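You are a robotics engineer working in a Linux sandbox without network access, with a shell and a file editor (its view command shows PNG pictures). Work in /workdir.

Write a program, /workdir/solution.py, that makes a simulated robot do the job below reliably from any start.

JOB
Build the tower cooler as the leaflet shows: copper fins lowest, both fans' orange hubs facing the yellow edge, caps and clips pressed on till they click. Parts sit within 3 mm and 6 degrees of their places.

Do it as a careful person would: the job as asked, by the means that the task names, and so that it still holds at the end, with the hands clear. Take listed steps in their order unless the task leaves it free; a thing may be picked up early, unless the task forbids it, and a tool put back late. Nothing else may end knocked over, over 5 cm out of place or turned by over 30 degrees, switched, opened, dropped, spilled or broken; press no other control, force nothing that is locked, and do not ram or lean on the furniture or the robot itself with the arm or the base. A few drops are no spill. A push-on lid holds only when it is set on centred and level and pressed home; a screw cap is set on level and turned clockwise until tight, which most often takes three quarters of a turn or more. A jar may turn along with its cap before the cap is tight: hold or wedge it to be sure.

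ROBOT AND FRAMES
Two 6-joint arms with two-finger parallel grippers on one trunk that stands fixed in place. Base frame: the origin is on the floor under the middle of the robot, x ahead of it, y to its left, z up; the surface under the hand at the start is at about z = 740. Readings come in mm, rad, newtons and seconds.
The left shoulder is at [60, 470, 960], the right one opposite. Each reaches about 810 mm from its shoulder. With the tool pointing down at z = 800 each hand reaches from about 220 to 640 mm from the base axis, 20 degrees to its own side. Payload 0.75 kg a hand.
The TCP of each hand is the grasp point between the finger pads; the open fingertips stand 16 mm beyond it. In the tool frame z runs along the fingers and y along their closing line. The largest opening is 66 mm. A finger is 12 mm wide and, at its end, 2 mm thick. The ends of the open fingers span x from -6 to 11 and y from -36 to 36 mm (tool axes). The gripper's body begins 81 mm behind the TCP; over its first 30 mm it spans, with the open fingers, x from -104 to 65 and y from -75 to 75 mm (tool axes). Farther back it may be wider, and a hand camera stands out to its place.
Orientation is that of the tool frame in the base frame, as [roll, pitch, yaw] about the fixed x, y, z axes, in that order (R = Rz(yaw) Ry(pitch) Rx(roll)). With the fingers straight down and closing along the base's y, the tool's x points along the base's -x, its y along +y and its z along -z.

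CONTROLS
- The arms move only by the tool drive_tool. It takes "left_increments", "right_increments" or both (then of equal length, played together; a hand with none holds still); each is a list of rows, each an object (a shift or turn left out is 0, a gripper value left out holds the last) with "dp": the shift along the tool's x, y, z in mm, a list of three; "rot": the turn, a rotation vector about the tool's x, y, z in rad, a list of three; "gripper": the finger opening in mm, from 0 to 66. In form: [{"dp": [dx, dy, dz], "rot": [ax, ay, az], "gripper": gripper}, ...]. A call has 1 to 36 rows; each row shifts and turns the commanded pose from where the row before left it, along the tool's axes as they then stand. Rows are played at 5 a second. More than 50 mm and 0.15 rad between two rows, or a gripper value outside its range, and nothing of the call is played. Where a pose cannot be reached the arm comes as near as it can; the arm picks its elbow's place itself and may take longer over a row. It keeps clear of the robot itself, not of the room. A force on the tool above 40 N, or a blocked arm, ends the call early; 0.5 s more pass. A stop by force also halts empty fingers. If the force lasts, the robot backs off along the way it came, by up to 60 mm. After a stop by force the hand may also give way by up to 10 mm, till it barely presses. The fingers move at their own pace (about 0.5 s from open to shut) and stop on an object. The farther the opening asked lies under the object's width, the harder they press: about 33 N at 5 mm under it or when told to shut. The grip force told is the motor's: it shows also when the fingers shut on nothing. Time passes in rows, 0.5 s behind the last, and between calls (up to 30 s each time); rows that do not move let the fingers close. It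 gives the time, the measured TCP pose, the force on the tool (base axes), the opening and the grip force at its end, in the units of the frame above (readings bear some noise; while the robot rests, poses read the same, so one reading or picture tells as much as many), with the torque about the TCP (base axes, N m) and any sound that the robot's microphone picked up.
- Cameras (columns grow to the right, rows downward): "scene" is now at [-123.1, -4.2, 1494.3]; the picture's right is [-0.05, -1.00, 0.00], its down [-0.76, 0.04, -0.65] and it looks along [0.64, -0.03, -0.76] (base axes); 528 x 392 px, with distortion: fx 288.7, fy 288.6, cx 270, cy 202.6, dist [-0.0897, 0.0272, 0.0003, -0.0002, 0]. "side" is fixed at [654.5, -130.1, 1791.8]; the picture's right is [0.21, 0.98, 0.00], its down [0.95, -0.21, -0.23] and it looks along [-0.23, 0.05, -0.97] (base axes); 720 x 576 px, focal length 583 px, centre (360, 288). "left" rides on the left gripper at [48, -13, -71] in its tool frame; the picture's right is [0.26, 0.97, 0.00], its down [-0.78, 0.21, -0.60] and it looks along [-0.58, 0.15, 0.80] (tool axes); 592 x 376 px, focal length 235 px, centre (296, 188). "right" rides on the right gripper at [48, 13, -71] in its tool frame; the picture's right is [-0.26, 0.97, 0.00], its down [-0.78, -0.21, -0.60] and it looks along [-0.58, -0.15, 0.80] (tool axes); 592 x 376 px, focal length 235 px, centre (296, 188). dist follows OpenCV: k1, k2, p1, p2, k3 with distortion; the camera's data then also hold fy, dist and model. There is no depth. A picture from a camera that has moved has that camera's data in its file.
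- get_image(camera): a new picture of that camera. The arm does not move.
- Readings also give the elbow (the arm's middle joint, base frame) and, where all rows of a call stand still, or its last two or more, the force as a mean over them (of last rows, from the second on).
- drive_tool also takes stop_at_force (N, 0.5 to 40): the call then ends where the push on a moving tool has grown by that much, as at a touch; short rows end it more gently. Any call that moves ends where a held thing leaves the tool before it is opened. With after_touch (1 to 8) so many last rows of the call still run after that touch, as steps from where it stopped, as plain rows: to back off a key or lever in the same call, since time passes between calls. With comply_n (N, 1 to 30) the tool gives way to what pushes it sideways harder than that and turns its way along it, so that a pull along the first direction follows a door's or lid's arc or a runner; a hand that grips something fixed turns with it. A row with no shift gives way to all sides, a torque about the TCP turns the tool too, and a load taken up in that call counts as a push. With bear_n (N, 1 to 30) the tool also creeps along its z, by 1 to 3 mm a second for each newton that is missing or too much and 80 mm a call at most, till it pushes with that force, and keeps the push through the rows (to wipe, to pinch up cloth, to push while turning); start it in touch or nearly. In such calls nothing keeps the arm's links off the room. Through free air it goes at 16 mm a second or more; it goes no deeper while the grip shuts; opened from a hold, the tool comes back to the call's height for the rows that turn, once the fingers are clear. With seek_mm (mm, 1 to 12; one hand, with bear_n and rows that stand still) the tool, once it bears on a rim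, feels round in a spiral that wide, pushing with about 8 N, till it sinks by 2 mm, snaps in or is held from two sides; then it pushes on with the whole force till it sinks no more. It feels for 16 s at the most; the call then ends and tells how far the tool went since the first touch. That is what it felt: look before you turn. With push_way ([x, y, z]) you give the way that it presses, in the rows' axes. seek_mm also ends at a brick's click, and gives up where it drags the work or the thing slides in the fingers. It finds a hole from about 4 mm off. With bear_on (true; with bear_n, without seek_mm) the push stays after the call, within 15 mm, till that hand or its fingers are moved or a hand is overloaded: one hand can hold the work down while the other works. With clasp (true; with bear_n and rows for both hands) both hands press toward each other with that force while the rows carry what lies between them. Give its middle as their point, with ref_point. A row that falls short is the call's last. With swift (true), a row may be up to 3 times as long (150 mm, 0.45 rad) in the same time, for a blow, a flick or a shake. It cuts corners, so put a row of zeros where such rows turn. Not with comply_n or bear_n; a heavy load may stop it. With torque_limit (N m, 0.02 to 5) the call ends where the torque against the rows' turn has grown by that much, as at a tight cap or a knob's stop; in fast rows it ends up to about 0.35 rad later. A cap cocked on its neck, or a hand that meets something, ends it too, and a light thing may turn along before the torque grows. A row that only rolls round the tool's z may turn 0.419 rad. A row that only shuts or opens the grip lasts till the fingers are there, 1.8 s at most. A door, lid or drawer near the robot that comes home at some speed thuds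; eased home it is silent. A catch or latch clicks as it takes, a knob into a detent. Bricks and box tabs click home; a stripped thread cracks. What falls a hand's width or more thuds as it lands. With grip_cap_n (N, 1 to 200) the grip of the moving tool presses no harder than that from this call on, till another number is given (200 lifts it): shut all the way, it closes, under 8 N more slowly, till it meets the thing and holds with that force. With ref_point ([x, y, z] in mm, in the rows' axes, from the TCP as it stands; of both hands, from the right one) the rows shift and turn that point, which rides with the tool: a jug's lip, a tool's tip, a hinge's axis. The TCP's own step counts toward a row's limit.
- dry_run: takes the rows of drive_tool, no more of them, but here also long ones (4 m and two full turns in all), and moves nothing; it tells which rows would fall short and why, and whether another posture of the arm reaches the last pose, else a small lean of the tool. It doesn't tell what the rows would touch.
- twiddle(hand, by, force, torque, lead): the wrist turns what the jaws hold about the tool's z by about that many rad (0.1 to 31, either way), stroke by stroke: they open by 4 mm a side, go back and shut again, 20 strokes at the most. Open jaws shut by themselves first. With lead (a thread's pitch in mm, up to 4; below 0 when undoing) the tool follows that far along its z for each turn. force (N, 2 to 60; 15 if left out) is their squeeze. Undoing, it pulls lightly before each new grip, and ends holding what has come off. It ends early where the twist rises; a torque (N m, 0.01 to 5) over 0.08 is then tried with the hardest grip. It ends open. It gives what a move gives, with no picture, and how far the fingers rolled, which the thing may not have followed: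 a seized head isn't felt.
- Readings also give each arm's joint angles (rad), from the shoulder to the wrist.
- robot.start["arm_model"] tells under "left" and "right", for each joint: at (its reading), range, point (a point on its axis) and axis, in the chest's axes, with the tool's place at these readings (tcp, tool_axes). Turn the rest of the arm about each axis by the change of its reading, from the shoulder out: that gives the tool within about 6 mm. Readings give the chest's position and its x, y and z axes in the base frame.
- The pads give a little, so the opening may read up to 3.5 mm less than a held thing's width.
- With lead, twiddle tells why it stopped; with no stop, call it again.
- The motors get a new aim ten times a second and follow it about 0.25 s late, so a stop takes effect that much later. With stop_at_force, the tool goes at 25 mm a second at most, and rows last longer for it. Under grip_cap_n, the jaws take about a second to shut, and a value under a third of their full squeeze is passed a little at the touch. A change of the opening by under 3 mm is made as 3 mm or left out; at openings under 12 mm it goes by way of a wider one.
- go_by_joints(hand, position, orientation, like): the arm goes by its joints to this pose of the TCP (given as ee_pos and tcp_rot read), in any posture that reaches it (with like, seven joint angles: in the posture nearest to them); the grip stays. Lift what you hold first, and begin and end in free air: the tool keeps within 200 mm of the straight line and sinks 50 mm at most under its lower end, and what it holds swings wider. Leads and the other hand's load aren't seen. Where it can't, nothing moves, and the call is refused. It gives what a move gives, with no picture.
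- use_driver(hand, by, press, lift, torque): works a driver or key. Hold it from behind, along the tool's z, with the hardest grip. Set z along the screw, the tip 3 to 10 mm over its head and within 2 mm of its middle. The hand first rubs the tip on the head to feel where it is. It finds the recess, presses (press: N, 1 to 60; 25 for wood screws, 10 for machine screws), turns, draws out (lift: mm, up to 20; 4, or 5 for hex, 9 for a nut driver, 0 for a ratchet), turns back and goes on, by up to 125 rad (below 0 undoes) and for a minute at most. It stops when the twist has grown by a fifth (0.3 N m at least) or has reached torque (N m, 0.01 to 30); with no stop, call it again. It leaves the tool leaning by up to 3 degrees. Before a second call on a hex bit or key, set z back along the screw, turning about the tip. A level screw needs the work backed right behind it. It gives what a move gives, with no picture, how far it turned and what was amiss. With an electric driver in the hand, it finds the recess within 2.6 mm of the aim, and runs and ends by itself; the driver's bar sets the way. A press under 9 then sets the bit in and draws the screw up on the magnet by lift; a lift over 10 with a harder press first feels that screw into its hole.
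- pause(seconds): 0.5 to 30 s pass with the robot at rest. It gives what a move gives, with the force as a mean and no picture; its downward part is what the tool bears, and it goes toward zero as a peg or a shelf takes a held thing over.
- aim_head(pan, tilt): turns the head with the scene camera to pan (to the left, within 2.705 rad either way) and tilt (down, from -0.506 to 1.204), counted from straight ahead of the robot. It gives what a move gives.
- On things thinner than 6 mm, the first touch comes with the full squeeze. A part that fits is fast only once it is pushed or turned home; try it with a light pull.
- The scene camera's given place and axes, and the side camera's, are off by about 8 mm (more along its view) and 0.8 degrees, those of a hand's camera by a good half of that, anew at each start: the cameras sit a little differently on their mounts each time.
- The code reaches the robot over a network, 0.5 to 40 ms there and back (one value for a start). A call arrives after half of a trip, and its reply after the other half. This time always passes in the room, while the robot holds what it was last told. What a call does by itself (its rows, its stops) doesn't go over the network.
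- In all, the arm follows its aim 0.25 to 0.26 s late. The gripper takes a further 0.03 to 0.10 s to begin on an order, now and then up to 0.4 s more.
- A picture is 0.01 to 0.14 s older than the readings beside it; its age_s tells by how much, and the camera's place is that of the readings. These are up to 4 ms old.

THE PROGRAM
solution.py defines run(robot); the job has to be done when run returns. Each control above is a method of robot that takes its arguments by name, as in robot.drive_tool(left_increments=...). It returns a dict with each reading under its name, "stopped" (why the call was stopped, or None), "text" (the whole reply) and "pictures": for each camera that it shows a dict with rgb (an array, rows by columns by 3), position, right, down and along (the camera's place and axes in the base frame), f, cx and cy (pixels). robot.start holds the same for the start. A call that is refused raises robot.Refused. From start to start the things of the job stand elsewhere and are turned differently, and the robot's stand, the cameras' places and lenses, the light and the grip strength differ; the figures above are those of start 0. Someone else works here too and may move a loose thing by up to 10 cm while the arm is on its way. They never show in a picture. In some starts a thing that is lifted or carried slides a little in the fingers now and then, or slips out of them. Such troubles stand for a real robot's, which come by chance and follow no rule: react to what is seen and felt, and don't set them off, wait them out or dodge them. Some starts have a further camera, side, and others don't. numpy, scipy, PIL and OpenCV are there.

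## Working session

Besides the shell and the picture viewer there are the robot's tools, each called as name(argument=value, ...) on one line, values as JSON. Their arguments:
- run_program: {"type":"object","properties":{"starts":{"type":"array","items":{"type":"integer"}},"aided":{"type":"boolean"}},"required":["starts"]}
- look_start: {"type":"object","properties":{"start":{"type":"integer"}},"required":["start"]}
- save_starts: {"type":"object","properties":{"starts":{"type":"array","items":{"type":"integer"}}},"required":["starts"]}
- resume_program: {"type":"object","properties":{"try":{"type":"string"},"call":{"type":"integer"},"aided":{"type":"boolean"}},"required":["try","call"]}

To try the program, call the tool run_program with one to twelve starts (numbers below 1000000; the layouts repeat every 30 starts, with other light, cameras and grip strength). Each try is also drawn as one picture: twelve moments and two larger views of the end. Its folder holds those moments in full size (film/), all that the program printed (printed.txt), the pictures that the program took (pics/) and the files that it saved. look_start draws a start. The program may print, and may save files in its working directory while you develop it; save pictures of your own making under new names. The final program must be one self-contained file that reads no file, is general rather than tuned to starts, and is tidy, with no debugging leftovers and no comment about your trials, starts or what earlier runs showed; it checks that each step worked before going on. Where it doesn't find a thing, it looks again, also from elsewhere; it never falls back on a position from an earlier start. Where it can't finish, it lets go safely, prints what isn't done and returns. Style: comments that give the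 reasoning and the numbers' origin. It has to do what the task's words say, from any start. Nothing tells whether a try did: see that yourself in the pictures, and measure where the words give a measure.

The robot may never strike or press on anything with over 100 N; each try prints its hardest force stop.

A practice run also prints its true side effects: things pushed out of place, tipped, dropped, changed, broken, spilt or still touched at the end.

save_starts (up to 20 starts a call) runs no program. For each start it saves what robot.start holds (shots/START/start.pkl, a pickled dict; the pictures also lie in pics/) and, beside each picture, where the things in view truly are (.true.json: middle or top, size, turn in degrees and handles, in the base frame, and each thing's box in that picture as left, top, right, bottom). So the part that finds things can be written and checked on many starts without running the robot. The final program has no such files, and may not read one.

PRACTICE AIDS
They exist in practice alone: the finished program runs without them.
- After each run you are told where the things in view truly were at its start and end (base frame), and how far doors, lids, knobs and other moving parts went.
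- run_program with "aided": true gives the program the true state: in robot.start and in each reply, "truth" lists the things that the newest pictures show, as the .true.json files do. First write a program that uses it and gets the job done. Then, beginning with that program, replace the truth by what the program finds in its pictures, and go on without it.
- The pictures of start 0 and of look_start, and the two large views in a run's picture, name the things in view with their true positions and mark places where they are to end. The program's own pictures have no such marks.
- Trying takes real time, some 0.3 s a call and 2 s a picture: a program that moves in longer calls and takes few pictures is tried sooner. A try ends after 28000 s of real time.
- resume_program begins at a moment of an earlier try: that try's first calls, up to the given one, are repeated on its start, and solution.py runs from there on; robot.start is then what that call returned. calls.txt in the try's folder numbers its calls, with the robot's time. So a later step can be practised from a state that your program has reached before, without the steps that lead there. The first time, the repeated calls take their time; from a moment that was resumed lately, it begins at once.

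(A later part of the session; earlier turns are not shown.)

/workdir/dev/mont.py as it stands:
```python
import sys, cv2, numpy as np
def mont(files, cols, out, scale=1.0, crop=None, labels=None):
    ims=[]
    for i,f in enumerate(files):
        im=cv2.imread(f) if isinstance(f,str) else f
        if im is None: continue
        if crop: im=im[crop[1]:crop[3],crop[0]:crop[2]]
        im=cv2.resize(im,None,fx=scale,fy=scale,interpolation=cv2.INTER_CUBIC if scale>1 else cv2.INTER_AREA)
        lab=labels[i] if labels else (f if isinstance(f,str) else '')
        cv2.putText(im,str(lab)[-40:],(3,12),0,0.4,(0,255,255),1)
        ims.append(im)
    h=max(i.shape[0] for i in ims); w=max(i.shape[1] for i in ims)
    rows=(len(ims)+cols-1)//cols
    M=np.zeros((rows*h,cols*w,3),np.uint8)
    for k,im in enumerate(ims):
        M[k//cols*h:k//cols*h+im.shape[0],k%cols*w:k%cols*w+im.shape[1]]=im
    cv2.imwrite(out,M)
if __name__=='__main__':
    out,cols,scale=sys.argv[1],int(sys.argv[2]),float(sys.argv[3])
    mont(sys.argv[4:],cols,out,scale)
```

```bash
cd /workdir; mkdir -p src exp
cat > exp/base.py <<'EOF'
import numpy as np, pickle, time
from scipy.spatial.transform import Rotation as Rot
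np.set_printoptions(precision=2,suppress=True,linewidth=200)
def Rx(a): c,s=np.cos(a),np.sin(a); return np.array([[1,0,0],[0,c,-s],[0,s,c]])
def Ry(a): c,s=np.cos(a),np.sin(a); return np.array([[c,0,s],[0,1,0],[-s,0,c]])
def Rz(a): c,s=np.cos(a),np.sin(a); return np.array([[c,-s,0],[s,c,0],[0,0,1]])
def Rv(v): return Rot.from_rotvec(v).as_matrix()
def logR(R): return Rot.from_matrix(R).as_rotvec()
def Rm(rpy): return Rot.from_euler('xyz',rpy).as_matrix()
def wrap(a): return (a+np.pi)%(2*np.pi)-np.pi
L1,L2,L3,OFF=305.85,300.0,199.75,0.19596
SH={'left':np.array([60,470,960.]),'right':np.array([60,-470,960.])}
def fk(h,q):
    R=Rz(q[0]); a=q[1]+OFF; b=q[1]+q[2]
    W=SH[h]+R@np.array([L1*np.sin(a)+L2*np.sin(b),0,L1*np.cos(a)+L2*np.cos(b)])
    R=R@Ry(b)@Rz(q[3])@Ry(q[4])@Rz(q[5])
    return W+L3*R[:,2],R
def ik(h,p,R):
    w=p-L3*R[:,2]-SH[h]; d=np.linalg.norm(w)
    if d>L1+L2-0.05: return None
    q0=np.arctan2(w[1],w[0]); th=np.arctan2(np.hypot(w[0],w[1]),w[2])
    a=th-np.arccos((L1*L1+d*d-L2*L2)/(2*L1*d)); b=th+np.arccos((L2*L2+d*d-L1*L1)/(2*L2*d))
    M=(Rz(q0)@Ry(b)).T@R
    return np.array([q0,a-OFF,b-a+OFF,np.arctan2(M[1,2],M[0,2]),np.arccos(M[2,2]),np.arctan2(M[2,1],-M[2,0])])
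def down(yaw,pitch=0): return Rz(yaw)@Ry(np.pi-pitch)
class B:
    def __init__(s,robot):
        s.r=robot; s.last=robot.start; s.log=[]; s.cmd={h:s.pose(h) for h in SH}
    def pose(s,h): return np.array(s.last[h+'_ee_pos']),Rm(s.last[h+'_tcp_rot'])
    def q(s,h):
        q=np.array(s.last[h+'_joint angles'])[[0,1,3,4,5,6]]
        return q*(np.array([-1,1,1,-1,1,-1]) if h=='left' else 1)
    def play(s,h,poses,g=None,still=0,say=True,**kw):
        p0,R0=s.cmd[h]; rows=[]
        for p,R in poses:
            row={'dp':[float(x) for x in R0.T@(p-p0)],'rot':[float(x) for x in logR(R0.T@R)]}
            if g is not None: row['gripper']=g
            rows.append(row); p0,R0=p,R
        rows+=[{}]*still
        s.last=s.r.drive_tool(**{h+'_increments':rows},**kw); s.cmd[h]=(p0,R0)
        p1,R1=s.pose(h)
        extra=[l for l in s.last['text'].split('\n') if not l.startswith(('left_','right_','chest','head','clock','truth','left joints','right joints'))]
        if say: print(h,'cmd',p0,'err',(p1-p0).round(1),np.degrees(logR(R1@R0.T)).round(2),s.last['stopped'],s.last[h+'_force'],s.last[h+'_gripper_width'],extra if extra else '')
        s.log.append(dict(kind='move',h=h,cmd=(p0,R0),**{k:v for k,v in s.last.items() if k not in('pictures','text')}))
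    def line(s,h,p,R=None,step=35,**kw):
        p0,R0=s.cmd[h]; p=np.array(p,float); R=R0 if R is None else R
        rv=logR(R0.T@R); n=int(max(1,np.ceil(np.linalg.norm(p-p0)/step),np.ceil(np.linalg.norm(rv)/0.14)))
        s.play(h,[(p0+(p-p0)*i/n,R0@Rv(rv*i/n)) for i in range(1,n+1)],**kw)
    def joint(s,h,p,R,**kw):
        q0=ik(h,*s.cmd[h]); q1=ik(h,np.array(p,float),R)
        if q1 is None or abs(q1[5])>3.04: print('UNREACHABLE',p,q1); return False
        for n in range(1,100):
            P=[fk(h,q0+(q1-q0)*i/n) for i in range(n+1)]
            if all(np.linalg.norm(a[0]-b[0])<40 and np.linalg.norm(logR(a[1].T@b[1]))<0.14 for a,b in zip(P,P[1:])): break
        P=P[1:]
        while len(P)>34: s.play(h,P[:34],say=False); P=P[34:]
        s.play(h,P,**kw); return True
    def pic(s,c,tag=''):
        r=s.r.get_image(camera=c)
        s.log.append(dict(kind='pic',cam=c,tag=tag,pic=r['pictures'][c],truth=r.get('truth'),last={k:v for k,v in s.last.items() if k not in('pictures','text','truth')})); return r
    def view(s,h,target,dist,yaw,pitch=0,pix=(296,110),tag='',g=None):
        R=down(yaw,pitch); sg=1 if h=='right' else -1
        Rc=np.array([[-0.26*sg,0.97,0],[-0.78,-0.21*sg,-0.6],[-0.58,-0.15*sg,0.8]]).T
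        d=Rc@np.array([(pix[0]-296)/235,(pix[1]-188)/235,1]); d/=np.linalg.norm(d)
        p=np.array(target)-R@(np.array([48,13*sg,-71])+dist*d)
        if s.joint(h,p,R,g=g): s.pic(h,tag)
    def save(s): pickle.dump(s.log,open('log.pkl','wb'))
EOF
cat > exp/e2.py <<'EOF'
def run(robot):
    b=B(robot); h='right'
    for hh in SH: print(ik(hh,*b.pose(hh)),b.q(hh))
    b.joint('left',[350,400,1000],down(0))
    b.joint(h,[380,-120,900],down(0.7))
    for i in range(3): b.play(h,[b.cmd[h]])
    p0,R0=b.cmd[h]
    for ax in (2,0,1):
        print('axis',ax)
        for v in [2,4,6,8,10,12,14,16,14,12,10,8,6,4,2,0,-2,-4,-6,-8,0]:
            d=np.zeros(3); d[ax]=v
            b.play(h,[(p0+d,R0)],say=False)
            p1,R1=b.pose(h)
            print(v,(p1-p0).round(1),np.degrees(logR(R1@R0.T)).round(2),'dq',(1000*(ik(h,p1,R1)-ik(h,*b.cmd[h]))).round(1),b.last[h+'_force'])
    b.save()
EOF
cat exp/base.py exp/e2.py > solution.py
```

```text
(no output)
```

run_program(starts=[0])

```text
start 0: the program ran to its end; ended at 53 s after 68 calls; force stops 0; side effects: none; picture: runs/004_start0/film.png
truly, at the start (base frame, mm): cooler core middle [403.0, -77.0, 796.0], turned -84.0 degrees; fan cradle middle [518.0, -254.0, 751.0], turned -66.0 degrees; copper fin pack middle [432.0, 110.0, 759.0], turned -79.0 degrees; copper fin pack middle [485.0, 231.0, 759.0], turned -79.0 degrees; aluminium fin pack middle [338.0, 202.0, 759.0], turned -79.0 degrees; aluminium fin pack middle [506.0, 125.0, 759.0], turned -79.0 degrees; aluminium fin pack middle [359.0, 96.0, 759.0], turned -79.0 degrees; aluminium fin pack middle [411.0, 216.0, 759.0], turned -79.0 degrees; top cover middle [566.0, -87.0, 744.0], turned 158.0 degrees; cooler fan middle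 [311.0, -354.0, 780.0], turned -81.0 degrees; cooler fan middle [697.0, -383.0, 780.0], turned -149.0 degrees; pipe cap middle [460.0, -477.0, 754.0], turned -30.0 degrees; pipe cap middle [699.0, -233.0, 746.0], turned 47.0 degrees; pipe cap middle [387.0, -494.0, 746.0], turned -125.0 degrees; pipe cap middle [360.0, -434.0, 746.0], turned -169.0 degrees; fan clip middle [461.0, -392.0, 754.0], turned 172.0 degrees
truly, at the end (base frame, mm): cooler core middle [320.0, -38.0, 796.0], turned -83.0 degrees; fan cradle middle [518.0, -254.0, 751.0], turned -66.0 degrees; copper fin pack middle [432.0, 110.0, 759.0], turned -79.0 degrees; copper fin pack middle [485.0, 231.0, 759.0], turned -79.0 degrees; aluminium fin pack middle [338.0, 202.0, 759.0], turned -79.0 degrees; aluminium fin pack middle [506.0, 125.0, 759.0], turned -79.0 degrees; aluminium fin pack middle [359.0, 96.0, 759.0], turned -79.0 degrees; aluminium fin pack middle [411.0, 216.0, 759.0], turned -79.0 degrees; top cover middle [566.0, -87.0, 744.0], turned 158.0 degrees; cooler fan middle [311.0, -354.0, 780.0], turned -81.0 degrees; cooler fan middle [697.0, -383.0, 780.0], turned -149.0 degrees; pipe cap middle [460.0, -477.0, 754.0], turned -30.0 degrees; pipe cap middle [699.0, -233.0, 746.0], turned 47.0 degrees; pipe cap middle [387.0, -494.0, 746.0], turned -125.0 degrees; pipe cap middle [360.0, -434.0, 746.0], turned -169.0 degrees; fan clip middle [461.0, -392.0, 754.0], turned 172.0 degrees
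1, -0.6]
-2 [ 1.9 -1.7 -7.6] [-1.08  0.52 -0.08] dq [ -5.9  26.4 -17.5  -6.4  11.   -2.5] [3.7, 3.2, 0.9]
-4 [-0.1 -1.9 -7.7] [-1.15  0.6  -0.08] dq [ -6.4  27.3 -18.5  -6.1  13.1  -3. ] [3.8, 2.9, -0.2]
-6 [-2.8 -1.6 -7.2] [-1.15  0.6  -0.08] dq [ -4.9  25.9 -17.7  -6.   13.8  -1.6] [4.2, 2.9, -0.4]
-8 [-3.8 -1.3 -8. ] [-1.24  0.53 -0.07] dq [ -5.3  29.9 -21.5  -8.   13.9  -1.3] [3.8, 2.9, 0.1]
0 [-2.9 -1.2 -6. ] [-1.15  0.6  -0.02] dq [ 5.2 12.1  1.1 -6.   8.8  7.5] [-3.0, -2.0, -1.0]
axis 1
2 [-1.  -0.2 -3.6] [-0.89  0.3  -0.08] dq [ 1.2  6.5  1.9 -7.   6.6  4.9] [-1.6, -3.2, -1.1]
4 [-0.3  0.8 -2.1] [-0.78  0.17 -0.14] dq [-1.1  1.9  4.3 -7.4  5.9  3.7] [-2.4, -2.4, -0.3]
6 [ 1.2  2.1 -1. ] [-0.78  0.17 -0.14] dq [-4.4  2.2 -0.1 -7.4 10.   0.3] [-2.6, -2.4, -0.1]
8 [ 1.5  3.9 -1.4] [-0.78  0.17 -0.14] dq [-5.1  2.8  0.2 -7.3  9.  -0.5] [-2.7, -3.2, -0.5]
10 [ 1.5  5.6 -1.4] [-0.78  0.17 -0.14] dq [-5.5  2.   1.5 -7.3  8.5 -0.9] [-2.6, -3.2, 0.3]
12 [ 1.7  7.8 -1.6] [-0.78  0.17 -0.14] dq [-5.6  3.2  0.3 -7.3  8.7 -0.9] [-2.7, -2.6, -0.4]
14 [ 1.8  9.6 -1.7] [-0.78  0.17 -0.14] dq [-6.   3.   1.  -7.2  8.2 -1.4] [-2.8, -4.2, 0.2]
16 [ 1.7 11.7 -1.8] [-0.78  0.17 -0.02] dq [-5.6  3.1  1.1 -7.2  7.9 -3.1] [-2.4, -4.2, -1.0]
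14 [ 1.7 11.8 -1.8] [-0.78  0.17 -0.02] dq [-2.8  8.4 -7.9 -7.2 11.7 -0.3] [-0.2, 0.0, -0.7]
12 [ 1.9 12.  -1.8] [-0.71  0.08 -0.02] dq [  0.   13.1 -15.9  -7.5  13.    2.7] [0.6, 1.7, 0.3]
10 [ 1.2 11.3 -3.3] [-0.82  0.21 -0.02] dq [  2.7  18.4 -19.6  -7.1  14.3   5.2] [2.6, 1.6, -0.6]
8 [ 0.4  9.5 -5.9] [-0.97  0.38 -0.02] dq [  4.   22.7 -17.6  -6.5  12.    6.4] [2.5, 3.4, -0.4]
6 [ 0.5  7.2 -7.8] [-1.24  0.53  0.04] dq [  4.   27.8 -19.5  -7.9  14.    5.8] [2.7, 2.9, -0.2]
4 [ 0.5  5.  -8.2] [-1.24  0.53  0.04] dq [  3.8  27.7 -17.8  -8.   12.4   5.7] [3.2, 4.2, 0.1]
2 [-0.2  2.9 -8.3] [-1.19  0.57 -0.13] dq [  4.3  26.  -14.3  -6.9  10.5   8.9] [2.6, 4.0, -0.8]
0 [ 0.7  0.7 -8. ] [-1.19  0.57 -0.13] dq [  2.7  27.1 -17.2  -7.   12.2   7.3] [3.0, 3.7, 0.1]
-2 [ 0.3 -0.8 -7.7] [-1.19  0.57 -0.13] dq [  4.1  27.  -18.   -7.1  13.1   8.7] [3.1, 3.4, -0.4]
-4 [ 0.5 -3.  -7.4] [-1.15  0.6  -0.13] dq [  3.1  26.5 -18.1  -6.1  13.6   7.5] [2.7, 4.3, -0.5]
-6 [-0.1 -4.3 -8. ] [-1.15  0.6  -0.02] dq [  5.1  27.5 -17.6  -6.2  12.    7.5] [2.8, 2.8, -0.2]
-8 [-0.6 -6.9 -8.1] [-1.15  0.6  -0.02] dq [  5.1  25.1 -13.   -6.3   9.8   7.5] [3.0, 3.5, -0.2]
0 [ 1.4 -4.5 -3.5] [-0.93  0.34 -0.08] dq [-5.8  6.8  1.1 -7.   8.1 -2.2] [-2.6, -3.1, 0.5]
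```

```bash
cd /workdir; cat $(ls -d runs/* | tail -1)/printed.txt
```

```text
[-0.95  0.48  1.05  0.    1.64 -0.94] [-0.95  0.48  1.05 -0.    1.64 -0.94]
[ 0.47 -0.1   1.9  -0.    1.36  0.46] [ 0.47 -0.1   1.9   0.    1.36  0.46]
left cmd [ 350.  400. 1000.] err [ 1.5 -1.7 -2.2] [-0.72  0.29  0.03] None [1.7, -0.8, 0.8] 66.0 
right cmd [ 380. -120.  900.] err [-0.7 -3.1 -0.5] [-0.66  0.12 -0.48] None [-2.8, -3.3, -0.7] 66.0 
right cmd [ 380. -120.  900.] err [-0.3 -2.  -1.1] [-0.66  0.2  -0.42] None [-3.0, -2.6, -0.3] 66.0 
right cmd [ 380. -120.  900.] err [-0.2 -1.9 -1. ] [-0.66  0.2  -0.42] None [-2.3, -3.3, 0.1] 66.0 
right cmd [ 380. -120.  900.] err [-0.1 -1.8 -1. ] [-0.66  0.2  -0.42] None [-3.3, -3.3, -0.4] 66.0 
axis 2
2 [-0.6 -2.4 -0.9] [-0.8   0.37 -0.42] dq [-0.5  5.9  0.5 -4.9  8.4  8.4] [-2.9, -2.5, -0.6]
4 [-0.6 -2.6  0.3] [-0.97  0.39 -0.42] dq [-0.1  7.7  0.2 -6.6  9.1  9.4] [-3.3, -2.5, 0.2]
6 [-0.7 -2.7  1.2] [-1.04  0.48 -0.42] dq [-0.2  9.8  0.7 -6.4  8.5  9.1] [-2.2, -2.2, -1.0]
8 [-1.  -3.1  1.6] [-1.15  0.61 -0.42] dq [-0.5 11.8  3.  -5.9  7.2  8.7] [-1.8, -1.8, -0.4]
10 [-1.2 -3.2  2.3] [-1.26  0.74 -0.42] dq [-0.5 14.4  3.2 -5.5  7.3  8.5] [-1.6, -1.0, -1.4]
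12 [-1.  -2.9  3.5] [-1.26  0.74 -0.3 ] dq [-0.3 16.4  2.7 -5.5  5.8  6.6] [-2.1, -1.3, -1.1]
14 [-0.9 -3.1  4.6] [-1.38  0.79 -0.3 ] dq [-0.5 18.4  2.6 -6.3  6.1  6.7] [-0.4, -1.2, -1.6]
16 [-1.3 -3.2  5.3] [-1.57  0.93 -0.3 ] dq [ 0.2 21.3  2.4 -6.7  7.5  7.4] [-0.8, -0.7, -1.5]
14 [-0.7 -2.8  6. ] [-1.41  0.91 -0.3 ] dq [-0.9 19.3 -3.8 -5.  13.4  5.8] [-1.4, -0.9, -1.6]
12 [-0.4 -2.2  6.3] [-1.22  0.69 -0.3 ] dq [-0.2 15.7 -6.  -5.6 14.2  6.8] [-1.4, -1.1, -1.2]
10 [ 1.  -0.7  6.5] [-0.8   0.37 -0.31] dq [ -0.6  14.1 -11.1  -4.9  11.8   6.2] [0.6, 0.7, 0.1]
8 [ 1.6 -0.1  6.4] [-0.62  0.15 -0.31] dq [ -0.4  11.6 -13.7  -5.6  11.9   6.7] [1.3, 0.2, 1.6]
6 [1.9 0.3 6.3] [-0.55  0.06 -0.31] dq [ -0.2   9.9 -17.5  -5.9  15.4   7. ] [0.4, 0.6, 0.8]
4 [2.5 0.8 6.2] [-0.41 -0.19 -0.31] dq [  0.3   7.1 -19.6  -7.6  15.5   8. ] [1.2, 0.9, 0.3]
2 [2.4 0.6 4.3] [-0.25 -0.21 -0.31] dq [ -0.5   4.7 -16.   -5.8  12.    6.7] [0.3, 0.8, 1.6]
0 [2.6 0.8 3. ] [-0.14 -0.34 -0.31] dq [ -0.4   2.9 -15.4  -6.3  10.3   7. ] [0.9, 0.6, 0.6]
-2 [2.8 0.8 1.9] [-0.14 -0.34 -0.31] dq [ -0.7   2.2 -17.5  -6.3  13.1   6.7] [1.2, 0.8, 1.0]
-4 [ 3.   0.9 -0.2] [-0.14 -0.34 -0.31] dq [ -0.9   3.  -18.4  -6.3  13.2   6.6] [0.4, 0.9, 0.2]
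-6 [ 2.7  0.9 -2.5] [-0.17 -0.29 -0.31] dq [ -0.5   3.2 -17.8  -6.2  13.4   7. ] [0.4, 0.1, 0.9]
-8 [ 2.8  0.8 -4.6] [-0.14 -0.34 -0.31] dq [ -0.7   2.6 -16.4  -6.3  11.6   6.8] [0.6, -0.1, 1.1]
0 [ 0.3 -1.7 -4.7] [-0.89  0.3  -0.31] dq [-0.1 11.9 -3.2 -7.   6.4  7.6] [-0.8, -1.3, -1.1]
axis 0
2 [ 0.1 -1.9 -4.4] [-0.97  0.39 -0.19] dq [ 2.9  7.4  3.2 -6.7  6.4  8.5] [-2.9, -3.1, -1.0]
4 [ 1.6 -1.1 -2.5] [-0.81  0.29 -0.08] dq [ 4.6  4.   2.2 -6.2  7.7  8. ] [-3.3, -2.8, 0.6]
6 [ 4.  -1.4 -1.1] [-0.66  0.2  -0.02] dq [ 3.3  0.5  3.2 -5.6  7.1  5.5] [-3.7, -3.0, -0.5]
8 [ 5.7 -1.3 -0.8] [-0.66  0.2  -0.02] dq [ 3.9 -0.3  3.4 -5.6  7.6  6. ] [-3.2, -1.6, -0.8]
10 [ 7.9 -1.7 -0.8] [-0.66  0.2  -0.02] dq [ 3.  -0.9  4.4 -5.6  7.2  5.1] [-2.8, -3.1, -0.4]
12 [ 9.2 -0.7 -0.8] [-0.73  0.28 -0.02] dq [ 5.4  1.2  0.8 -5.4 10.7  7.4] [-3.2, -2.3, 0.1]
14 [11.8 -1.3 -1.2] [-0.66  0.2  -0.02] dq [ 3.7  0.2  3.9 -5.7  6.6  5.8] [-3.1, -3.0, -0.4]
16 [13.4 -1.2 -1.2] [-0.66  0.2  -0.02] dq [ 4.4 -0.5  5.1 -5.7  6.1  6.5] [-3.1, -4.0, 0.3]
14 [13.5 -1.2 -1.1] [-0.66  0.2  -0.02] dq [ 1.3  4.3 -3.4 -5.7  9.8  3.4] [-1.3, -1.1, -0.5]
12 [13.7 -1.  -1.2] [-0.62  0.15 -0.14] dq [ -1.7   9.3 -11.6  -5.8  11.9   2.5] [0.7, 0.7, 0.2]
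10 [13.8 -0.8 -1.4] [-0.55  0.06 -0.14] dq [ -4.5  13.5 -18.   -6.1  12.2  -0.2] [1.7, 2.2, 0.7]
8 [11.3 -0.9 -3.9] [-0.73  0.28 -0.08] dq [ -4.1  18.2 -17.1  -5.4  11.5  -1.1] [3.2, 2.3, -0.6]
6 [ 8.9 -1.8 -6.8] [-1.08  0.52 -0.02] dq [ -4.4  23.2 -15.1  -6.6  11.8  -1.9] [3.0, 2.8, -0.4]
4 [ 7.5 -1.2 -7.4] [-1.15  0.6  -0.02] dq [ -4.6  28.  -21.1  -6.3  15.   -2.2] [4.0, 3.4, 0.0]
2 [ 5.9 -2.  -8.7] [-1.15  0.6  -0.08] dq [ -6.4  28.4 -17.1  -6.3  10.6  -3. ] [2.9, 3.4, -0.1]
0 [ 3.7 -1.3 -8.8] [-1.15  0.6  -0.08] dq [ -5.1  29.7 -18.9  -6.2  11.1  -1.8] [3.9, 3.1, -0.6]
-2 [ 1.9 -1.7 -7.6] [-1.08  0.52 -0.08] dq [ -5.9  26.4 -17.5  -6.4  11.   -2.5] [3.7, 3.2, 0.9]
-4 [-0.1 -1.9 -7.7] [-1.15  0.6  -0.08] dq [ -6.4  27.3 -18.5  -6.1  13.1  -3. ] [3.8, 2.9, -0.2]
-6 [-2.8 -1.6 -7.2] [-1.15  0.6  -0.08] dq [ -4.9  25.9 -17.7  -6.   13.8  -1.6] [4.2, 2.9, -0.4]
-8 [-3.8 -1.3 -8. ] [-1.24  0.53 -0.07] dq [ -5.3  29.9 -21.5  -8.   13.9  -1.3] [3.8, 2.9, 0.1]
0 [-2.9 -1.2 -6. ] [-1.15  0.6  -0.02] dq [ 5.2 12.1  1.1 -6.   8.8  7.5] [-3.0, -2.0, -1.0]
axis 1
2 [-1.  -0.2 -3.6] [-0.89  0.3  -0.08] dq [ 1.2  6.5  1.9 -7.   6.6  4.9] [-1.6, -3.2, -1.1]
4 [-0.3  0.8 -2.1] [-0.78  0.17 -0.14] dq [-1.1  1.9  4.3 -7.4  5.9  3.7] [-2.4, -2.4, -0.3]
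6 [ 1.2  2.1 -1. ] [-0.78  0.17 -0.14] dq [-4.4  2.2 -0.1 -7.4 10.   0.3] [-2.6, -2.4, -0.1]
8 [ 1.5  3.9 -1.4] [-0.78  0.17 -0.14] dq [-5.1  2.8  0.2 -7.3  9.  -0.5] [-2.7, -3.2, -0.5]
10 [ 1.5  5.6 -1.4] [-0.78  0.17 -0.14] dq [-5.5  2.   1.5 -7.3  8.5 -0.9] [-2.6, -3.2, 0.3]
12 [ 1.7  7.8 -1.6] [-0.78  0.17 -0.14] dq [-5.6  3.2  0.3 -7.3  8.7 -0.9] [-2.7, -2.6, -0.4]
14 [ 1.8  9.6 -1.7] [-0.78  0.17 -0.14] dq [-6.   3.   1.  -7.2  8.2 -1.4] [-2.8, -4.2, 0.2]
16 [ 1.7 11.7 -1.8] [-0.78  0.17 -0.02] dq [-5.6  3.1  1.1 -7.2  7.9 -3.1] [-2.4, -4.2, -1.0]
14 [ 1.7 11.8 -1.8] [-0.78  0.17 -0.02] dq [-2.8  8.4 -7.9 -7.2 11.7 -0.3] [-0.2, 0.0, -0.7]
12 [ 1.9 12.  -1.8] [-0.71  0.08 -0.02] dq [  0.   13.1 -15.9  -7.5  13.    2.7] [0.6, 1.7, 0.3]
10 [ 1.2 11.3 -3.3] [-0.82  0.21 -0.02] dq [  2.7  18.4 -19.6  -7.1  14.3   5.2] [2.6, 1.6, -0.6]
8 [ 0.4  9.5 -5.9] [-0.97  0.38 -0.02] dq [  4.   22.7 -17.6  -6.5  12.    6.4] [2.5, 3.4, -0.4]
6 [ 0.5  7.2 -7.8] [-1.24  0.53  0.04] dq [  4.   27.8 -19.5  -7.9  14.    5.8] [2.7, 2.9, -0.2]
4 [ 0.5  5.  -8.2] [-1.24  0.53  0.04] dq [  3.8  27.7 -17.8  -8.   12.4   5.7] [3.2, 4.2, 0.1]
2 [-0.2  2.9 -8.3] [-1.19  0.57 -0.13] dq [  4.3  26.  -14.3  -6.9  10.5   8.9] [2.6, 4.0, -0.8]
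0 [ 0.7  0.7 -8. ] [-1.19  0.57 -0.13] dq [  2.7  27.1 -17.2  -7.   12.2   7.3] [3.0, 3.7, 0.1]
-2 [ 0.3 -0.8 -7.7] [-1.19  0.57 -0.13] dq [  4.1  27.  -18.   -7.1  13.1   8.7] [3.1, 3.4, -0.4]
-4 [ 0.5 -3.  -7.4] [-1.15  0.6  -0.13] dq [  3.1  26.5 -18.1  -6.1  13.6   7.5] [2.7, 4.3, -0.5]
-6 [-0.1 -4.3 -8. ] [-1.15  0.6  -0.02] dq [  5.1  27.5 -17.6  -6.2  12.    7.5] [2.8, 2.8, -0.2]
-8 [-0.6 -6.9 -8.1] [-1.15  0.6  -0.02] dq [  5.1  25.1 -13.   -6.3   9.8   7.5] [3.0, 3.5, -0.2]
0 [ 1.4 -4.5 -3.5] [-0.93  0.34 -0.08] dq [-5.8  6.8  1.1 -7.   8.1 -2.2] [-2.6, -3.1, 0.5]
```

```bash
cd /workdir
cat > exp/e3.py <<'EOF'
def find(b,name,near=None):
    r=b.pic('side','find'); T=[t for t in r['truth'] if t['name']==name]
    if near is not None: T.sort(key=lambda t:np.linalg.norm(np.array(t['centre'][:2])-near))
    return T[0] if T else None
def run(robot):
    b=B(robot); h='right'
    b.joint('left',[250,450,1000],down(0))
    b.joint(h,[250,-400,1000],down(0))
    t=find(b,'cooler core'); c=np.array(t['centre']); print(t)
    az=np.arctan2(c[1]+470,c[0]-60)
    b.joint(h,[c[0],c[1],960],down(az))
    t=find(b,'cooler core') or t; c=np.array(t['centre']); print(t)
    for yaw in (0,0.8,1.6,2.4,-0.8,-1.6,-2.4):
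        b.view(h,c+[0,0,20],150,az+yaw,0,tag='core',pix=(296,120))
    b.joint(h,[c[0],c[1],960],down(az))
    for yaw in (-0.4,0,0.4):
        b.view(h,c+[0,0,15],175,az+yaw,0.55,tag='coreside',pix=(296,100))
    b.joint(h,[c[0]-60,c[1]-60,960],down(az))
    b.joint(h,[250,-400,1000],down(0))
    T=[find(b,'fan cradle'),find(b,'fan clip'),find(b,'pipe cap',np.array([300,-300])),find(b,'cooler fan',np.array([300,-300])),find(b,'top cover')]
    for t,dist in zip(T,(135,125,115,150,125)):
        if t is None: continue
        c=np.array(t['centre']); print(t); az=np.arctan2(c[1]+470,c[0]-60)
        b.joint(h,[c[0],c[1],930],down(az,0.2))
        for yaw,pitch in ((0,0),(1.2,0),(2.4,0),(-1.2,0),(-2.4,0),(0,0.4)):
            b.view(h,c,dist,az+yaw,pitch,tag=t['name'],pix=(296,130))
        b.joint(h,b.cmd[h][0]*[1,1,0]+[0,0,930],down(az,0.2))
    b.save()
EOF
cat exp/base.py exp/e3.py > solution.py
cat > dev/lg.py <<'EOF'
import pickle,glob,sys,cv2,numpy as np
sys.path.insert(0,'/workdir/dev')
from mont import mont
def rundir(n=None):
    d=sorted(glob.glob('/workdir/runs/*'))
    return d[-1] if n is None else [x for x in d if int(x.split('/')[-1].split('_')[0])==int(n)][0]
def load(n=None): return pickle.load(open(rundir(n)+'/log.pkl','rb'))
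def pics(n=None,tag=None): return [e for e in load(n) if e['kind']=='pic' and (tag is None or e['tag']==tag)]
def bgr(e): return np.ascontiguousarray(e['pic']['rgb'][:,:,::-1])
EOF
```

```text
(no output)
```

run_program(starts=[19], aided=true)

```text
start 19: the program ran to its end; ended at 145 s after 103 calls; force stops 0; side effects: none; picture: runs/005_start19/film.png
truly, at the start (base frame, mm): cooler core middle [355.0, -71.0, 796.0], turned 32.0 degrees; fan cradle middle [325.0, -247.0, 751.0], turned -89.0 degrees; copper fin pack middle [464.0, 109.0, 759.0], turned -76.0 degrees; copper fin pack middle [510.0, 232.0, 759.0], turned -76.0 degrees; aluminium fin pack middle [365.0, 195.0, 759.0], turned -76.0 degrees; aluminium fin pack middle [537.0, 127.0, 759.0], turned -76.0 degrees; aluminium fin pack middle [392.0, 90.0, 759.0], turned -76.0 degrees; aluminium fin pack middle [438.0, 214.0, 759.0], turned -76.0 degrees; top cover middle [640.0, -406.0, 744.0], turned 21.0 degrees; cooler fan middle [499.0, -229.0, 780.0], turned -130.0 degrees; cooler fan middle [503.0, -107.0, 780.0], turned -153.0 degrees; pipe cap middle [422.0, -444.0, 754.0], turned 42.0 degrees; pipe cap middle [405.0, -209.0, 746.0], turned -111.0 degrees; pipe cap middle [491.0, -433.0, 746.0], turned -60.0 degrees; pipe cap middle [572.0, -66.0, 746.0], turned 26.0 degrees; fan clip middle [488.0, -509.0, 746.0], turned -81.0 degrees
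truly, at the end (base frame, mm): cooler core middle [302.0, -68.0, 796.0], turned 33.0 degrees; fan cradle middle [370.0, -222.0, 751.0], turned -82.0 degrees; copper fin pack middle [464.0, 109.0, 759.0], turned -76.0 degrees; copper fin pack middle [510.0, 232.0, 759.0], turned -76.0 degrees; aluminium fin pack middle [365.0, 195.0, 759.0], turned -76.0 degrees; aluminium fin pack middle [537.0, 127.0, 759.0], turned -76.0 degrees; aluminium fin pack middle [392.0, 90.0, 759.0], turned -76.0 degrees; aluminium fin pack middle [438.0, 214.0, 759.0], turned -76.0 degrees; top cover middle [641.0, -407.0, 744.0], turned 22.0 degrees; cooler fan middle [540.0, -261.0, 752.0], turned -128.0 degrees; cooler fan middle [503.0, -107.0, 780.0], turned -153.0 degrees; pipe cap middle [422.0, -444.0, 754.0], turned 42.0 degrees; pipe cap middle [426.0, -208.0, 746.0], turned -98.0 degrees; pipe cap middle [491.0, -433.0, 746.0], turned -60.0 degrees; pipe cap middle [572.0, -66.0, 746.0], turned 26.0 degrees; fan clip middle [488.0, -509.0, 746.0], turned -81.0 degrees
, 0.0, 0.0] 65.9 
right cmd [ 400.52 -206.54  780.97] err [ 1.4 -2.  -4.1] [-0.35  0.32 -0.35] None [1.6, 1.9, -0.9] 65.9 
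right cmd [ 407.93 -213.19  780.97] err [-2.9 -0.3 -3.2] [-0.56  0.47  1.07] None [0.3, -0.8, -1.7] 65.9 
right cmd [ 402.16 -213.25  780.97] err [ 1.  -1.6 -5.3] [-0.45  0.41  0.67] None [3.5, 2.2, -2.4] 65.9 
right cmd [ 398.81 -216.23  780.03] err [ 0.9  0.9 -3.7] [-0.39  0.2   0.43] None [1.9, 3.1, -0.9] 65.9 
right cmd [ 398.81 -216.23  930.  ] err [-1.2 -2.  -8.5] [-0.68  0.56  0.53] None [0.1, 0.3, -1.2] 65.9 
{'name': 'cooler fan', 'centre': [499.0, -229.0, 780.0], 'size': [80.0, 25.0, 80.0], 'yaw': -130.0, 'tilt': 0, 'foot_top_z': [740.0, 820.0]}
right cmd [ 499. -229.  930.] err [-2.2 -0.2 -0.3] [-0.3   0.36  0.93] None [-2.5, -1.5, -0.7] 65.9 
right cmd [ 490.93 -231.94  847.22] err [-1.1 -1.5  0.3] [-0.09  0.08  0.55] None [-2.9, -2.2, -0.5] 65.9 
right cmd [ 498.81 -237.59  847.22] err [-1.9  2.8  0.8] [-0.    0.02  0.37] None [-1.4, -0.1, 0.8] 65.9 
right cmd [ 506.94 -232.29  847.22] err [-2.   1.  -0.1] [-0.27  0.24  0.2 ] None [-3.8, -2.1, -0.4] 65.9 
right cmd [ 493.34 -222.54  847.22] err [ 1.6 -3.4 -7.7] [-0.61  0.66  0.59] None [5.2, 2.9, -1.2] 65.9 
right cmd [ 502.97 -221.38  847.22] err [-0.8  1.3  0.6] [ 0.08 -0.12  1.05] None [-1.3, -0.9, 0.0] 65.9 
right cmd [ 468.57 -244.21  838.6 ] err [-0.3  2.  -5.1] [-0.43  0.61  0.05] None [4.3, 1.6, -1.1] 65.9 
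right cmd [ 468.57 -244.21  930.  ] err [-3.1 -0.3 -9.9] [-0.74  0.9   0.79] None [0.8, -0.3, -2.4] 65.9 
{'name': 'top cover', 'centre': [640.0, -406.0, 744.0], 'size': [80.0, 44.0, 8.0], 'yaw': 21.0, 'tilt': 0, 'foot_top_z': [740.0, 748.0]}
right cmd [ 640. -406.  930.] err [-1.8 -1.  -0.7] [0.32 0.5  0.29] None [-6.7, -1.4, -1.0] 65.9 
right cmd [ 641.04 -406.97  788.18] err [ 0.5 -0.3  0.5] [0.22 0.43 0.21] None [-6.9, -0.3, -0.3] 65.9 
right cmd [ 641.28 -405.38  788.18] err [ 2.8 -0.1 -1.4] [ 0.26  0.32 -0.36] None [-2.6, -0.4, 0.7] 65.9 
right cmd [ 639.89 -404.59  788.18] err [ 0.7 -0.3 -9.2] [ 0.29  0.93 -0.47] None [7.0, 1.4, -0.9] 65.9 
right cmd [ 639.48 -407.32  788.18] err [ -1.4   2.6 -10.5] [0.21 1.32 1.07] None [-2.9, 0.1, 0.0] 65.9 
right cmd [ 638.58 -405.99  788.18] err [ -1.1   1.1 -11.9] [0.08 1.49 0.88] None [1.9, 0.4, -0.8] 65.9 
right cmd [ 623.86 -408.86  785.05] err [  0.3   3.7 -11.1] [0.31 1.36 0.17] None [4.8, 0.9, -1.4] 65.9 
right cmd [ 623.86 -408.86  930.  ] err [ -1.3   3.9 -17.4] [0.21 1.87 0.98] None [-0.2, -0.2, -2.1] 65.9
```

```bash
cd /workdir; python3 - <<'EOF'
import sys; sys.path.insert(0,'dev')
from lg import *
P=pics()
print([(i,e['tag']) for i,e in enumerate(P)])
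C=[e for e in P if e['tag'].startswith('core')]
mont([bgr(e) for e in C][:9],3,'v/m1.png',1.7,crop=(110,0,490,280),labels=range(20))
EOF
```

```text
[(0, 'find'), (1, 'find'), (2, 'core'), (3, 'core'), (4, 'core'), (5, 'core'), (6, 'core'), (7, 'core'), (8, 'core'), (9, 'coreside'), (10, 'coreside'), (11, 'coreside'), (12, 'find'), (13, 'find'), (14, 'find'), (15, 'find'), (16, 'find'), (17, 'fan cradle'), (18, 'fan cradle'), (19, 'fan cradle'), (20, 'fan cradle'), (21, 'fan cradle'), (22, 'fan cradle'), (23, 'fan clip'), (24, 'fan clip'), (25, 'fan clip'), (26, 'fan clip'), (27, 'fan clip'), (28, 'fan clip'), (29, 'pipe cap'), (30, 'pipe cap'), (31, 'pipe cap'), (32, 'pipe cap'), (33, 'pipe cap'), (34, 'pipe cap'), (35, 'cooler fan'), (36, 'cooler fan'), (37, 'cooler fan'), (38, 'cooler fan'), (39, 'cooler fan'), (40, 'cooler fan'), (41, 'top cover'), (42, 'top cover'), (43, 'top cover'), (44, 'top cover'), (45, 'top cover'), (46, 'top cover')]
```

View /workdir/v/m1.png

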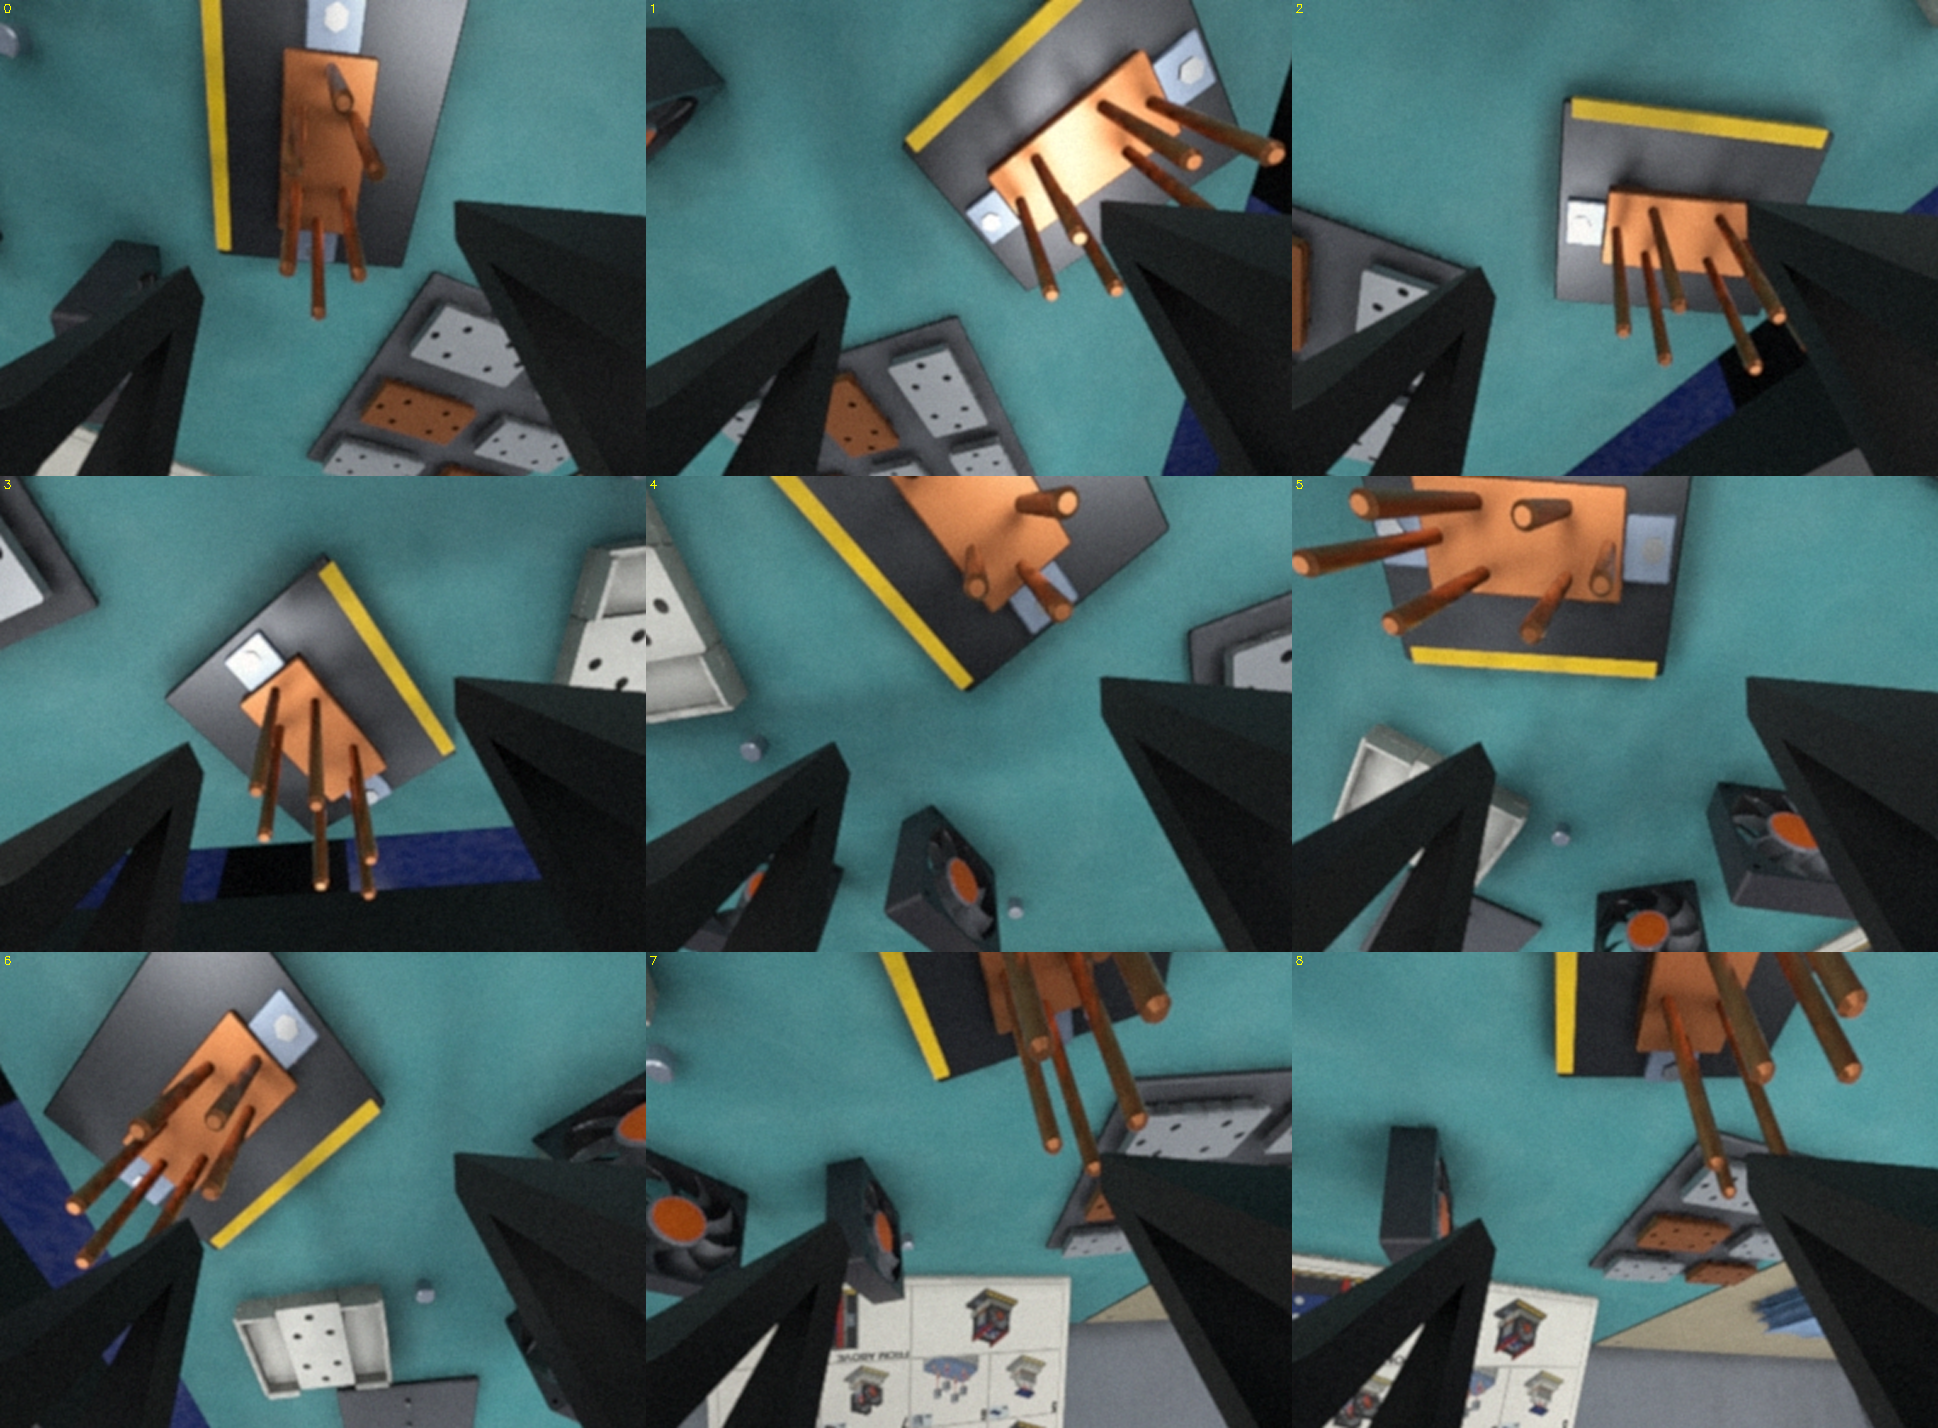

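```bash
cd /workdir; python3 - <<'EOF'
import sys; sys.path.insert(0,'dev')
from lg import *
P=pics()
I=[17,18,19,20,21,22,23,24,25,26,27,28]
mont([bgr(P[i]) for i in I],4,'v/m1.png',1.6,crop=(140,10,450,250),labels=I)
I=[29,30,35,36,37,38,39,40,41,42,43,46]
mont([bgr(P[i]) for i in I],4,'v/m2.png',1.6,crop=(140,10,450,250),labels=I)
EOF
```

```text
(no output)
```

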